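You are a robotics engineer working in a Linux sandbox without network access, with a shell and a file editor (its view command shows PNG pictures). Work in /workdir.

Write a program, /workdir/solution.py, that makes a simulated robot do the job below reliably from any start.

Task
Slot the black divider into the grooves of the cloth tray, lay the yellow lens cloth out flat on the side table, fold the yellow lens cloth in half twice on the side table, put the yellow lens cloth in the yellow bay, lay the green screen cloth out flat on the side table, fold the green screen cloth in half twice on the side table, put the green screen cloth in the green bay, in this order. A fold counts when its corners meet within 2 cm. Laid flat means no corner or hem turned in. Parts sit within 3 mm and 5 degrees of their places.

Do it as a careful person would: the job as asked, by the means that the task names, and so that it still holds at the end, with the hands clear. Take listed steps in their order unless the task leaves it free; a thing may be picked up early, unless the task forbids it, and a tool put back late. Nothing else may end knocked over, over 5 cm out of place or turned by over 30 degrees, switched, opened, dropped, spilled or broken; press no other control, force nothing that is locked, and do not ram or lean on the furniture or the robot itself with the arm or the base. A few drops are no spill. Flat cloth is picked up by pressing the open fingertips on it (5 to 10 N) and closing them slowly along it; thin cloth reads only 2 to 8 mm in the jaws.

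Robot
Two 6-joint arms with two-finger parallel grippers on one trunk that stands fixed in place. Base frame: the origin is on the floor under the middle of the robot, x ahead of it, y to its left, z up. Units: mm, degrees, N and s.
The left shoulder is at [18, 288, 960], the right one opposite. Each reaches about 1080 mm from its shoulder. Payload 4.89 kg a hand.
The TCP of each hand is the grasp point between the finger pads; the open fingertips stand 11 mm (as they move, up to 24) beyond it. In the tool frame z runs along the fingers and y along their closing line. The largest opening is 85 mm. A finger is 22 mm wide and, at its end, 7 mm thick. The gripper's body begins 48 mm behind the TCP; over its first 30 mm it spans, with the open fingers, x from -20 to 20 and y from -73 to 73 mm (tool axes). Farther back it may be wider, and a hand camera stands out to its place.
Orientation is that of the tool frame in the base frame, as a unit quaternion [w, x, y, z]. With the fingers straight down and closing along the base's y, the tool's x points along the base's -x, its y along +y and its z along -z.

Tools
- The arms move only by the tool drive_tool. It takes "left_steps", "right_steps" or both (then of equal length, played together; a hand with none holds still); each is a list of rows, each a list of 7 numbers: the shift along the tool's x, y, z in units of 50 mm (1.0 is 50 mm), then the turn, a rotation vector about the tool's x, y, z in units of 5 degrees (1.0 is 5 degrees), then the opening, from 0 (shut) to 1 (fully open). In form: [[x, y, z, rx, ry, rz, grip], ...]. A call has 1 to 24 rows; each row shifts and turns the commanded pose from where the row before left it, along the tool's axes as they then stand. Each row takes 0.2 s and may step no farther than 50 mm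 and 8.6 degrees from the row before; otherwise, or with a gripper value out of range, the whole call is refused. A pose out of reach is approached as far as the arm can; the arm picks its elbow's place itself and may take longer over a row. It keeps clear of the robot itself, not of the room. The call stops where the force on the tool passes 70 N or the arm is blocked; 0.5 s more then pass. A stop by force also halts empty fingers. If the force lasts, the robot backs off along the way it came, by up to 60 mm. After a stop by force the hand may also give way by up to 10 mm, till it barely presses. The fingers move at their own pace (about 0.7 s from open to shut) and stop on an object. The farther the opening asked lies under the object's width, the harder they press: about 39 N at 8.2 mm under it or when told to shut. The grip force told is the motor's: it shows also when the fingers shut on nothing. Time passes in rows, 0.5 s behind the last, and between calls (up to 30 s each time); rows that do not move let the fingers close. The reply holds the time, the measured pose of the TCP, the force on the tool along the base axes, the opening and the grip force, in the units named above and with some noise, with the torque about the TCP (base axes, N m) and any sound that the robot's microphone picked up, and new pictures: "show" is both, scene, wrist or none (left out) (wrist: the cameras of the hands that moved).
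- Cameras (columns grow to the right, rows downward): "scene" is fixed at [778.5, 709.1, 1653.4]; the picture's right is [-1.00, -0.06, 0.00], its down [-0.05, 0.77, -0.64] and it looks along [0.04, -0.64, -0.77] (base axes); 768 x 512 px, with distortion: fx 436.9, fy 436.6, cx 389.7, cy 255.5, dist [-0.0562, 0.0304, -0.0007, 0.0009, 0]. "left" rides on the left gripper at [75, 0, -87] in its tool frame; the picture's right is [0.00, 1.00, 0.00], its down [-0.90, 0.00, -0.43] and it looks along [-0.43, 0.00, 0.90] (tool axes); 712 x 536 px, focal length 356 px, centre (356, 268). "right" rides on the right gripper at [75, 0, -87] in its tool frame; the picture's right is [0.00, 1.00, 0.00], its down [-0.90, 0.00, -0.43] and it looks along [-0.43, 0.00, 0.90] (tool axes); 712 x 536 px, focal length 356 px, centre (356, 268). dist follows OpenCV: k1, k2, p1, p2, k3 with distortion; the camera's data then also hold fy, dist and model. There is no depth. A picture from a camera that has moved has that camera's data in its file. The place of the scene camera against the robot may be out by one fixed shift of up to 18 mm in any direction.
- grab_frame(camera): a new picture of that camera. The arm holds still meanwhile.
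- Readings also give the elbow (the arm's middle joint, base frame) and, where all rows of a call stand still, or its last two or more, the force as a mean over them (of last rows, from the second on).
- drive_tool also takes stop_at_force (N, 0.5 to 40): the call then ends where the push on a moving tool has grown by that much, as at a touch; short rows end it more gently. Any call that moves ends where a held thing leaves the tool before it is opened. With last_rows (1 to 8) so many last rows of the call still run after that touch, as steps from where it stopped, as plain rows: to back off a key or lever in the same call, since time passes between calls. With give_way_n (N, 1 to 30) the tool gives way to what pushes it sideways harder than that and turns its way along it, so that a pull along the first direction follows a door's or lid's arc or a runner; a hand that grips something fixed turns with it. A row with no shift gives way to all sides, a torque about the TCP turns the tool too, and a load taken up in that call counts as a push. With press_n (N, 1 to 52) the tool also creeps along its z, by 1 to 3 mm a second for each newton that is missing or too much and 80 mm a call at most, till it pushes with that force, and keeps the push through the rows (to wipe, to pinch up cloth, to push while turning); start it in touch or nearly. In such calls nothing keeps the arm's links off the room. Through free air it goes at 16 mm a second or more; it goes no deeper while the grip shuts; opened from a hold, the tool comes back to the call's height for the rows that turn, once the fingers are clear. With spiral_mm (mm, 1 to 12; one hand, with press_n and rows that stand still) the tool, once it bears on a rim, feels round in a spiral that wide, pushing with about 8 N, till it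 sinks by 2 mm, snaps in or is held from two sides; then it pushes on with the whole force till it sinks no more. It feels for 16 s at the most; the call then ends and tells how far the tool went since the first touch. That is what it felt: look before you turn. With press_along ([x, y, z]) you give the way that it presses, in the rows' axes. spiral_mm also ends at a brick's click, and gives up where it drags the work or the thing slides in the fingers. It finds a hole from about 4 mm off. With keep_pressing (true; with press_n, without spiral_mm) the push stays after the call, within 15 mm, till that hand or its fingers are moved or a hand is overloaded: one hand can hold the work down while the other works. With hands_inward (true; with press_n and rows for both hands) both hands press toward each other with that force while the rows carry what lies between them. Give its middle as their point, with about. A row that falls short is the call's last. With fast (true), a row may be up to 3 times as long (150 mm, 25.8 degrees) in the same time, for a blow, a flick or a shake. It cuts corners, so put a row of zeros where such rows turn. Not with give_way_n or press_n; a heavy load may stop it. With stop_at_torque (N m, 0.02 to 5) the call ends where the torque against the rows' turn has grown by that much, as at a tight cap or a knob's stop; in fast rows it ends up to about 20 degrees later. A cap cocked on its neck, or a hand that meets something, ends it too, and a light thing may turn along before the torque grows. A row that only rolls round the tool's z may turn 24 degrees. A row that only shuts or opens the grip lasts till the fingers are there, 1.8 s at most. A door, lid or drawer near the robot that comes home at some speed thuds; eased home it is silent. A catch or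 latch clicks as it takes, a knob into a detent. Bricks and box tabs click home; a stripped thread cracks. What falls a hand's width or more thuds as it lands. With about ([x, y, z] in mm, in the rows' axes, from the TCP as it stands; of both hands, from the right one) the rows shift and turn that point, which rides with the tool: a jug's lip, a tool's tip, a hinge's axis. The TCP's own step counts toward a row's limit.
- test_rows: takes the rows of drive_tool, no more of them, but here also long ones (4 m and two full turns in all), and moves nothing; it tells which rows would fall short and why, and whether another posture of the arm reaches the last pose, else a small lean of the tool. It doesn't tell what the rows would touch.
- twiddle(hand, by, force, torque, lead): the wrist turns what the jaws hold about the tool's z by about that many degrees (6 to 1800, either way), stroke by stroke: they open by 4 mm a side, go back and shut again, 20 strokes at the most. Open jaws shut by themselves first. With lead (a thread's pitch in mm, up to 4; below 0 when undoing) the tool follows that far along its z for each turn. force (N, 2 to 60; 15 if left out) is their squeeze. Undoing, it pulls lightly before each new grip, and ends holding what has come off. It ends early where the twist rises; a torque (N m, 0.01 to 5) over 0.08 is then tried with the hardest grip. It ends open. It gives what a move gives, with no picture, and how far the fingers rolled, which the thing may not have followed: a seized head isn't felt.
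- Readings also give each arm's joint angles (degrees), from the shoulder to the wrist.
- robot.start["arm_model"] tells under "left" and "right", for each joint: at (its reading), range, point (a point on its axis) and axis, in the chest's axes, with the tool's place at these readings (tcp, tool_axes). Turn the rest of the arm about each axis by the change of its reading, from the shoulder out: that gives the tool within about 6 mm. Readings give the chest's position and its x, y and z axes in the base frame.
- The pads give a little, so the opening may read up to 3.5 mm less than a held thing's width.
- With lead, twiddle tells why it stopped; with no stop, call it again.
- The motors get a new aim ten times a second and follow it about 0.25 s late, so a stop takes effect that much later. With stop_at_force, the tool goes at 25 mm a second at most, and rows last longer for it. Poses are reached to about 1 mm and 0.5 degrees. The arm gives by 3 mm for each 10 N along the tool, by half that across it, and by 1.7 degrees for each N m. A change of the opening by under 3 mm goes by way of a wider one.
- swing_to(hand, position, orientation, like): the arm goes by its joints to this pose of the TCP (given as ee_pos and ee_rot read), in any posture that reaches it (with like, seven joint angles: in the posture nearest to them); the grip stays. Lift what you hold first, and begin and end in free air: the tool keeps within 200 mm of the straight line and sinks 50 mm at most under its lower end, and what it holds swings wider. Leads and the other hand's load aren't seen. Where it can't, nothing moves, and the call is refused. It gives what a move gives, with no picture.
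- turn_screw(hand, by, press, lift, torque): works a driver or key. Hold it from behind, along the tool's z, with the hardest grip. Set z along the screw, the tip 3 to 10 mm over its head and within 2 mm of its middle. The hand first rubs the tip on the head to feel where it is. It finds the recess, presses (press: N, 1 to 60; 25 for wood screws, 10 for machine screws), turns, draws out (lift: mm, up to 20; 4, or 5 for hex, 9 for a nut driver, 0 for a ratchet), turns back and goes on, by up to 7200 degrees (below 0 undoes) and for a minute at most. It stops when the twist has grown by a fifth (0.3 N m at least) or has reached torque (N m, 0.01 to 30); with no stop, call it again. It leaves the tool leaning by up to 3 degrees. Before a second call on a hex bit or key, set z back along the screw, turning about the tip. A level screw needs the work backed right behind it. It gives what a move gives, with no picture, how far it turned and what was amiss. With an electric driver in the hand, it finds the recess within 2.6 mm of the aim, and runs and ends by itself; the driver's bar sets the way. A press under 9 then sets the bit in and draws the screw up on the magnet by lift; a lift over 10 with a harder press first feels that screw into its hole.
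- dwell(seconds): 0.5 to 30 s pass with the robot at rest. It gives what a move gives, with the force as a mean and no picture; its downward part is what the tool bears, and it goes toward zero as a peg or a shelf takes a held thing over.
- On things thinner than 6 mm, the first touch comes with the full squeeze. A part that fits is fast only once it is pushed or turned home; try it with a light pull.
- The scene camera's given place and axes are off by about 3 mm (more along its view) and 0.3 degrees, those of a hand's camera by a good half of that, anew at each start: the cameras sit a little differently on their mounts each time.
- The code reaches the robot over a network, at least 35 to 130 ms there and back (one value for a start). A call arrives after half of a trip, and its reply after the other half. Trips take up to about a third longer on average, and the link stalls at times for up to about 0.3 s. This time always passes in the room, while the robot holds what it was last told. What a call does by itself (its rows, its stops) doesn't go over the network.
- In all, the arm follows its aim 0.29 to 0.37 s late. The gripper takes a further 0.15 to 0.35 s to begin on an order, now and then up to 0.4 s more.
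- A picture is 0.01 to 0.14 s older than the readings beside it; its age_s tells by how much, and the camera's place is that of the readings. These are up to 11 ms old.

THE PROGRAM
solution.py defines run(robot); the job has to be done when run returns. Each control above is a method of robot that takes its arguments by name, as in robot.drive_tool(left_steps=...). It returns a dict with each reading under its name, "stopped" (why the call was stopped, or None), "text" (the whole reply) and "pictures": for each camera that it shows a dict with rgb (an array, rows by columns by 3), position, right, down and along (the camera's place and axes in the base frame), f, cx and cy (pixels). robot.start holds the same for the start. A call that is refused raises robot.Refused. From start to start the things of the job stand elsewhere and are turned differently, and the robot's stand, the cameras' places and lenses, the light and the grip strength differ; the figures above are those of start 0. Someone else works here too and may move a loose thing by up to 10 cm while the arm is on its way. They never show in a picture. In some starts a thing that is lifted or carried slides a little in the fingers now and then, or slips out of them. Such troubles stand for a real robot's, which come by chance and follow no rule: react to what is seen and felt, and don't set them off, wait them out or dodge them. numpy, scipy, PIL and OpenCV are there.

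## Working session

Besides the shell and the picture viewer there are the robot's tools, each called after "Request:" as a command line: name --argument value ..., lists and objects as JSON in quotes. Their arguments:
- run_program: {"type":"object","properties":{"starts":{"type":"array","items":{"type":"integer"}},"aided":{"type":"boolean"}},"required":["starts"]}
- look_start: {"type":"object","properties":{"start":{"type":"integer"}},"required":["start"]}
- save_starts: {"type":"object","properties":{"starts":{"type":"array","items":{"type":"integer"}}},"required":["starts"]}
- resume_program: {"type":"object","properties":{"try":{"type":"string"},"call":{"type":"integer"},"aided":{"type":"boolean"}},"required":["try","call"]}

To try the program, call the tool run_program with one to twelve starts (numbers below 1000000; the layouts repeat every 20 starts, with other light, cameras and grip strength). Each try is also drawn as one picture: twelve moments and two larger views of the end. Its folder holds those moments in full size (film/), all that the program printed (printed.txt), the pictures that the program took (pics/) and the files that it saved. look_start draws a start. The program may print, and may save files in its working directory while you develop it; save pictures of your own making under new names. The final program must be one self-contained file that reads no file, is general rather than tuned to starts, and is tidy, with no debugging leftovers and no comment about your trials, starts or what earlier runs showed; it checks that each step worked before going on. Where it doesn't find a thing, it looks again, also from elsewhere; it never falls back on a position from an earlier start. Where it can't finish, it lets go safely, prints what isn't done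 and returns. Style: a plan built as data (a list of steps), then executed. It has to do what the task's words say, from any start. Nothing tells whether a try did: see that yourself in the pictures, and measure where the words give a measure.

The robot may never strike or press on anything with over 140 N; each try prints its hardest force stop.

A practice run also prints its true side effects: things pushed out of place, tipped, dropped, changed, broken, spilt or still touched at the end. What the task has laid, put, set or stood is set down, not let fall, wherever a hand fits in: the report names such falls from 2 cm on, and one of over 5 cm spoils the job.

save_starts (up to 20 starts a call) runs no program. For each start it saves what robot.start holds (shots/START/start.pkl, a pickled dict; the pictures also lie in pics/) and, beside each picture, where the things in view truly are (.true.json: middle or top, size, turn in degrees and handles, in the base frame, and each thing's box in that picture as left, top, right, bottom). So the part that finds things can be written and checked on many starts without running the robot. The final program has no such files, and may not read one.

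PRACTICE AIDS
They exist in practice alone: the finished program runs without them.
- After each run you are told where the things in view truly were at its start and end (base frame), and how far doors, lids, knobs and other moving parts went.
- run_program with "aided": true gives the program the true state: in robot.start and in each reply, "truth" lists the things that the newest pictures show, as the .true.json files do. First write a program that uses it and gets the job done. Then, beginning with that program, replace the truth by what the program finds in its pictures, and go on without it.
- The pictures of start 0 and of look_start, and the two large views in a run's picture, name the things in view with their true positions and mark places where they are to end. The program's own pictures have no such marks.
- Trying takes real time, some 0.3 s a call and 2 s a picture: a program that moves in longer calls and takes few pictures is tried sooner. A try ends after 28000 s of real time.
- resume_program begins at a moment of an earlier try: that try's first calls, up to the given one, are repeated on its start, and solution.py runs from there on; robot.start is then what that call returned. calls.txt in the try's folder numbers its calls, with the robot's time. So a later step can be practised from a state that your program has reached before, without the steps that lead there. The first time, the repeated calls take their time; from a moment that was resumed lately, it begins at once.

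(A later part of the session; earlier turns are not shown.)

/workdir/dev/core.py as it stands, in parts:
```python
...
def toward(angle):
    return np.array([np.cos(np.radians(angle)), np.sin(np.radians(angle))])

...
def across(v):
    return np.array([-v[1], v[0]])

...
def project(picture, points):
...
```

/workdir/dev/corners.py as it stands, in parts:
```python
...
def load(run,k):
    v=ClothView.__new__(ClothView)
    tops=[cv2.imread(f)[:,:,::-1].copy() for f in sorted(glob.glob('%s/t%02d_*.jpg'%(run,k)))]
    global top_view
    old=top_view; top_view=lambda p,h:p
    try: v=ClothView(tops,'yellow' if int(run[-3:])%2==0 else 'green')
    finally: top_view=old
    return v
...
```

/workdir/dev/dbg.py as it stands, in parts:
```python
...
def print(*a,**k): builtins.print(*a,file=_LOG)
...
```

View /workdir/dev/g.png

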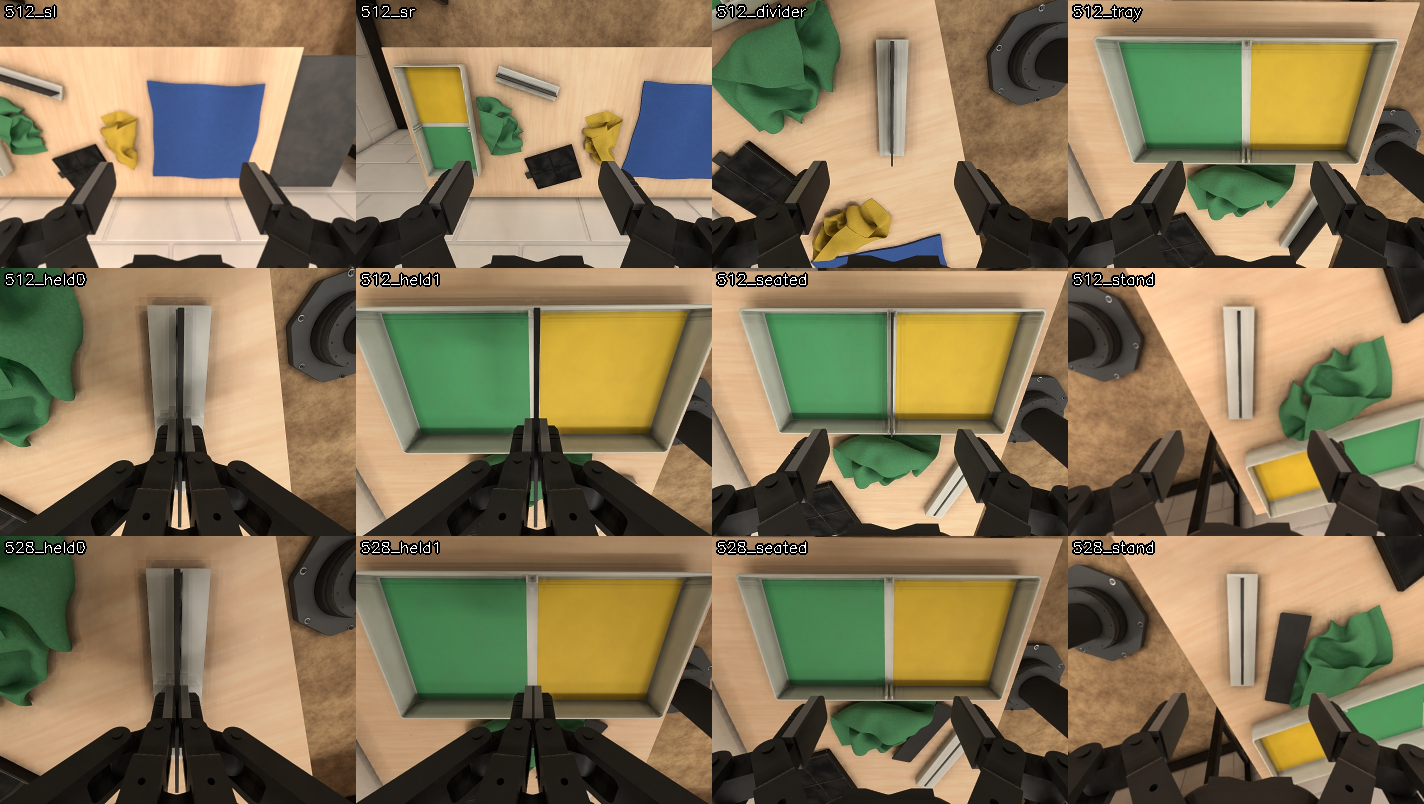

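```bash
cd /workdir; python - <<'EOF'
import pickle,cv2,numpy as np
exec(open('dev/core.py').read())
rows=[]
for s in (512,516,519):
    d=pickle.load(open('runs/012_start%d/data.pkl'%s,'rb')); row=[]
    for k,z,c in (('tray',780,(820,-535)),('tray',780,(820,-375)),('held1',780,(820,-535)),('seated',790,(820,-535)),('seated',790,(820,-375)),('stand',754,None)):
        if c is None:
            st=[o for o in d['truth'] if o['name']=='divider stand'][0]; c=np.array(st['centre'][:2])+toward(st['yaw'])*75
        a,b=np.meshgrid(np.arange(-22,22,0.2),np.arange(-22,22,0.2))
        px=project(d[k],np.dstack([c[0]+a,c[1]+b,np.full(a.shape,z)])).astype('f4')
        im=cv2.remap(d[k]['rgb'],px[...,0],px[...,1],cv2.INTER_CUBIC)[:,:,::-1].copy(); im[110,::10]=(0,0,255); im[::10,110]=(0,0,255); im[:,-2:]=0; row.append(im)
    rows.append(np.hstack(row))
cv2.imwrite('dev/g.png',np.vstack(rows))
import glob
for f in sorted(glob.glob('runs/012*/data.pkl')):
    d=pickle.load(open(f,'rb')); out=[]
    for k,name,p in [('tray','yel',(734,-455,744)),('tray','grn',(905,-455,744)),('tray','strip',(820,-455,744)),('tray','wood',(820,-555,740)),('held0','plate',None),('stand','stand',0)]:
        if name=='plate': u=(360,150)
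        else:
            if name=='stand':
                st=[o for o in d['truth'] if o['name']=='divider stand'][0]; p=(*(np.array(st['centre'][:2])+across(toward(st['yaw']))*12),754)
            u=project(d[k],np.array(p,float)).astype(int)
        h=cv2.cvtColor(d[k]['rgb'][u[1]-1:u[1]+2,u[0]-1:u[0]+2].mean((0,1)).astype('f4').reshape(1,1,3)/255,cv2.COLOR_RGB2HSV).ravel(); out.append('%s %3.0f %.2f %.2f'%(name,*h))
    print(f[14:17],' | '.join(out))
EOF
```

```text
512 yel  45 0.71 0.88 | grn 132 0.45 0.61 | strip  45 0.11 0.87 | wood  31 0.42 0.57 | plate  29 0.13 0.17 | stand  35 0.16 0.76
513 yel  44 0.71 0.83 | grn 132 0.44 0.56 | strip  39 0.11 0.80 | wood  30 0.41 0.55 | plate  39 0.15 0.20 | stand  46 0.10 0.69
514 yel  49 0.65 0.97 | grn 139 0.48 0.72 | strip 117 0.03 0.97 | wood  34 0.38 0.62 | plate  71 0.04 0.17 | stand  80 0.07 0.68
515 yel  45 0.69 0.83 | grn 135 0.46 0.58 | strip  51 0.08 0.81 | wood  31 0.39 0.54 | plate  25 0.12 0.13 | stand  36 0.08 0.68
516 yel  46 0.69 0.90 | grn 130 0.45 0.65 | strip  54 0.11 0.91 | wood  33 0.42 0.59 | plate  41 0.26 0.18 | stand  33 0.25 0.61
517 yel  44 0.71 0.92 | grn 130 0.44 0.62 | strip  40 0.13 0.90 | wood  30 0.42 0.59 | plate  35 0.16 0.14 | stand  56 0.07 0.74
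518 yel  42 0.77 0.59 | grn 121 0.45 0.38 | strip  39 0.21 0.57 | wood  30 0.50 0.37 | plate  42 0.32 0.06 | stand  36 0.23 0.83
519 yel  44 0.70 0.84 | grn 132 0.45 0.57 | strip  39 0.10 0.82 | wood  29 0.41 0.56 | plate  31 0.21 0.19 | stand  38 0.16 0.90
524 yel  45 0.70 0.83 | grn 132 0.45 0.57 | strip  47 0.10 0.80 | wood  31 0.41 0.54 | plate  51 0.11 0.35 | stand  37 0.17 0.72
525 yel  46 0.65 0.92 | grn 140 0.46 0.63 | strip  85 0.02 0.90 | wood  29 0.34 0.57 | plate 315 0.01 0.16 | stand  30 0.08 0.76
528 yel  43 0.72 0.74 | grn 128 0.43 0.50 | strip  38 0.14 0.73 | wood  30 0.44 0.46 | plate  32 0.22 0.12 | stand  36 0.17 0.74
531 yel  44 0.72 0.79 | grn 128 0.45 0.54 | strip  42 0.13 0.78 | wood  30 0.43 0.55 | plate  26 0.28 0.13 | stand  32 0.20 0.75
```

View /workdir/dev/g.png

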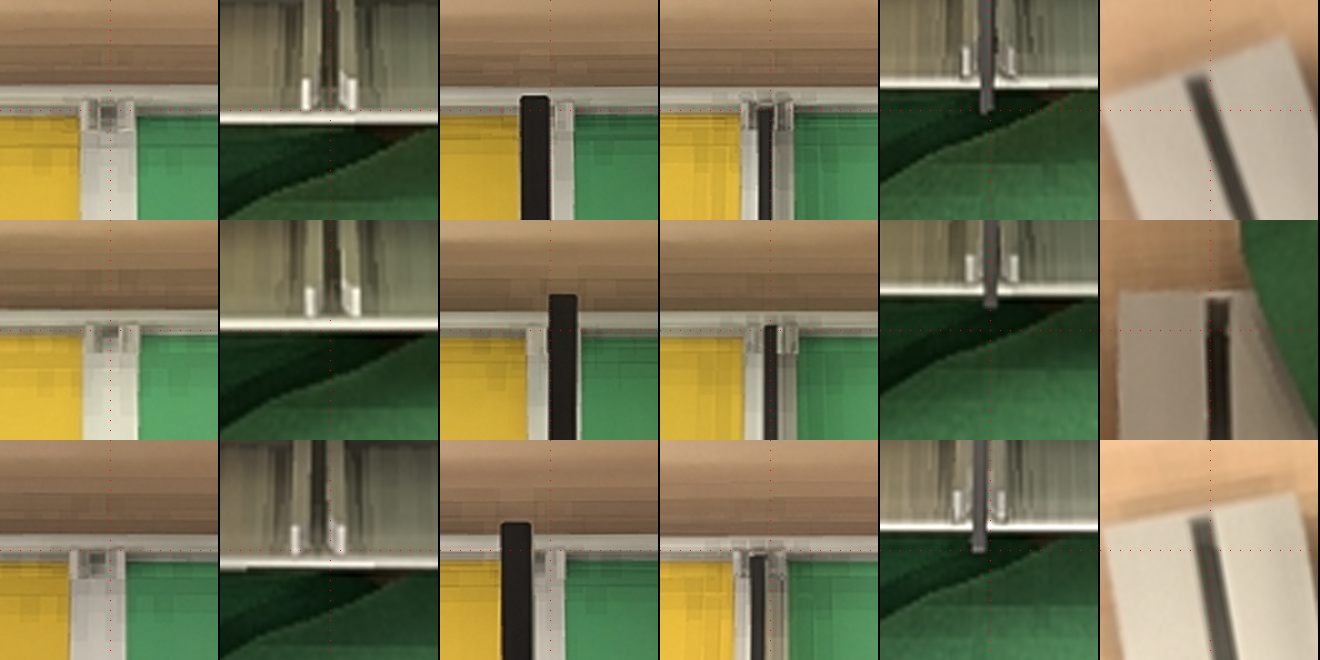

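```bash
cd /workdir; python - <<'EOF'
import cv2,numpy as np,glob
rows=[];row=[]
for f in sorted(glob.glob('runs/01[01]_*/d*_bay_*')):
    im=cv2.imread(f)[200:520,170:540]; x=cv2.GaussianBlur(im,(0,0),1.5).astype('f4')
    h,s,v=cv2.split(cv2.cvtColor(x/255,cv2.COLOR_BGR2HSV))
    green=int(f.split('start')[1][:3])%2
    h0=np.median(h[60:260,100:270]); s0=np.median(s[60:260,100:270])
    H=cv2.applyColorMap(np.clip((h-h0)*(10 if green else 20)+128,0,255).astype('u1'),cv2.COLORMAP_JET)
    S=cv2.applyColorMap(np.clip((s-s0)*900+128,0,255).astype('u1'),cv2.COLORMAP_JET)
    row.append(cv2.resize(np.hstack([im,H,S]),None,fx=.6,fy=.6,interpolation=cv2.INTER_AREA)); print(f,h0,s0)
    if len(row)==2: rows.append(np.hstack(row)); row=[]
cv2.imwrite('dev/g.png',np.vstack(rows))
EOF
```

```text
runs/010_start303/d23_bay_303.png 125.99999 0.40601495
runs/010_start306/d22_bay_306.png 41.249992 0.71978015
runs/010_start307/d18_bay_307.png 121.22449 0.37323937
runs/010_start308/d19_bay_308.png 48.113197 0.67142844
runs/010_start309/d21_bay_309.png 132.55814 0.43564343
runs/010_start311/d20_bay_311.png 138.1132 0.44094476
runs/011_start403/d36_bay_403.png 127.05882 0.4226803
runs/011_start405/d34_bay_405.png 124.44444 0.3955223
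```

View /workdir/dev/g.png

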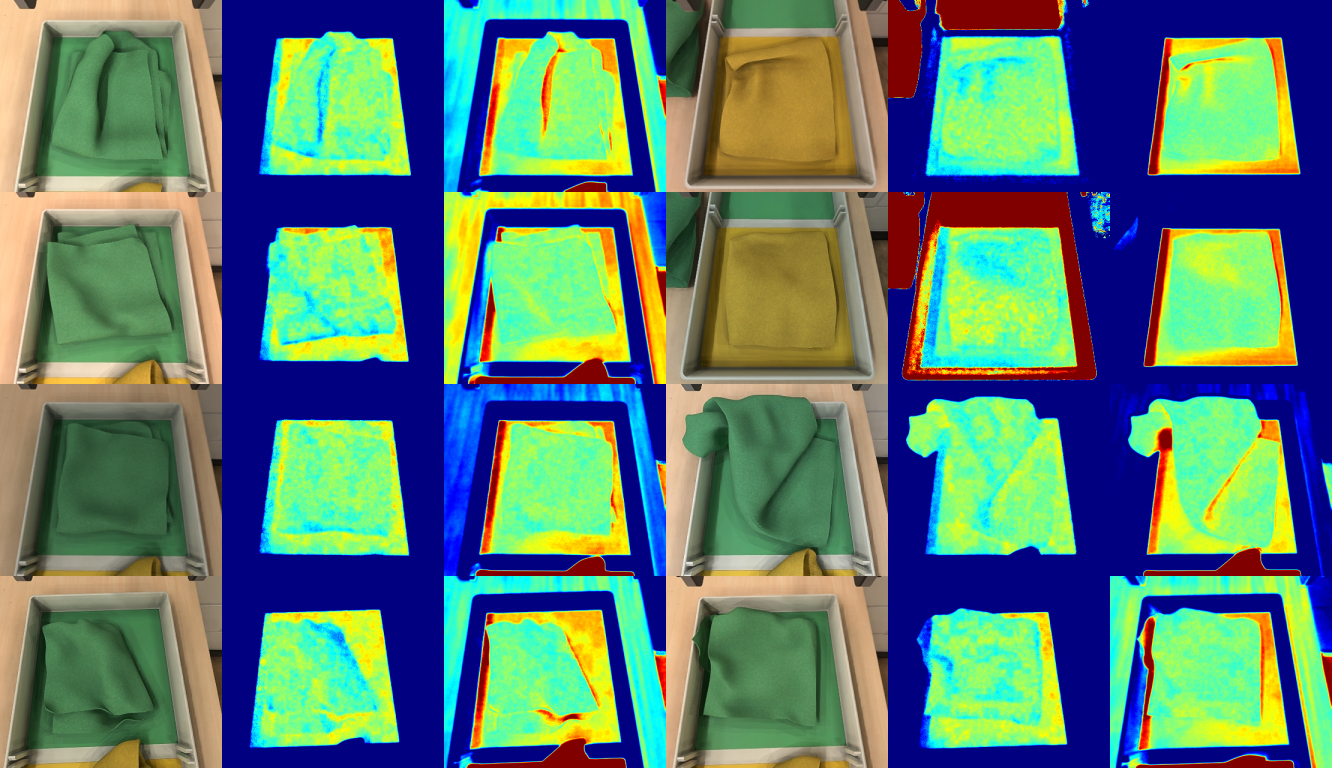

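```bash
cd /workdir; mkdir -p dev/old; cp dev/core.py dev/cloth.py dev/dbg.py dev/old/; python - <<'EOF'
import pickle
s=pickle.load(open('shots/0/start.pkl','rb')); m=s['arm_model']['right']
print({k:(v if k!='joints' else v) for k,v in m.items()} if isinstance(m,dict) else m); print([k for k in s])
EOF
```

```text
{'at': [-17.85, -7.18, 0.0, 111.51, 104.33, 90.0, -17.84], 'range': [[-170.0, 170.0], [-95.0, 112.0], [0.0, 0.0], [2.0, 164.0], [-66.0, 273.0], [-170.0, 170.0], [-175.0, 175.0]], 'point': [[60.0, -420.0, 0.0], [102.3, -288.6, 0.0], [102.3, -288.6, 0.0], [11.6, -397.1, 421.7], [373.1, -513.5, 324.6], [412.0, -392.6, 324.6], [507.2, -423.2, 224.6]], 'axis': [[0.0, 0.0, 1.0], [0.3065, 0.9519, 0.0], [0.0, 0.0, 0.0], [0.3065, 0.9519, 0.0], [-0.3065, -0.9519, 0.0], [-0.9519, 0.3065, 0.0], [0.0, 0.0, -1.0]], 'slides': [False, False, False, False, False, False, False], 'tcp': [507.2, -423.2, 82.6], 'tool_axes': [[-1.0, 0.0001, 0.0], [0.0001, 1.0, 0.0], [0.0, 0.0, -1.0]]}
['stopped', 'text', 'clock', 'left_ee_pos', 'left_ee_rot', 'left_force', 'left_ft_torque', 'left_finger_gap', 'left_gripper_force', 'left_joint angles', 'left_elbow', 'right_ee_pos', 'right_ee_rot', 'right_force', 'right_ft_torque', 'right_finger_gap', 'right_gripper_force', 'right_joint angles', 'right_elbow', 'chest position', 'chest axes', 'pictures', 'arm_model']
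```

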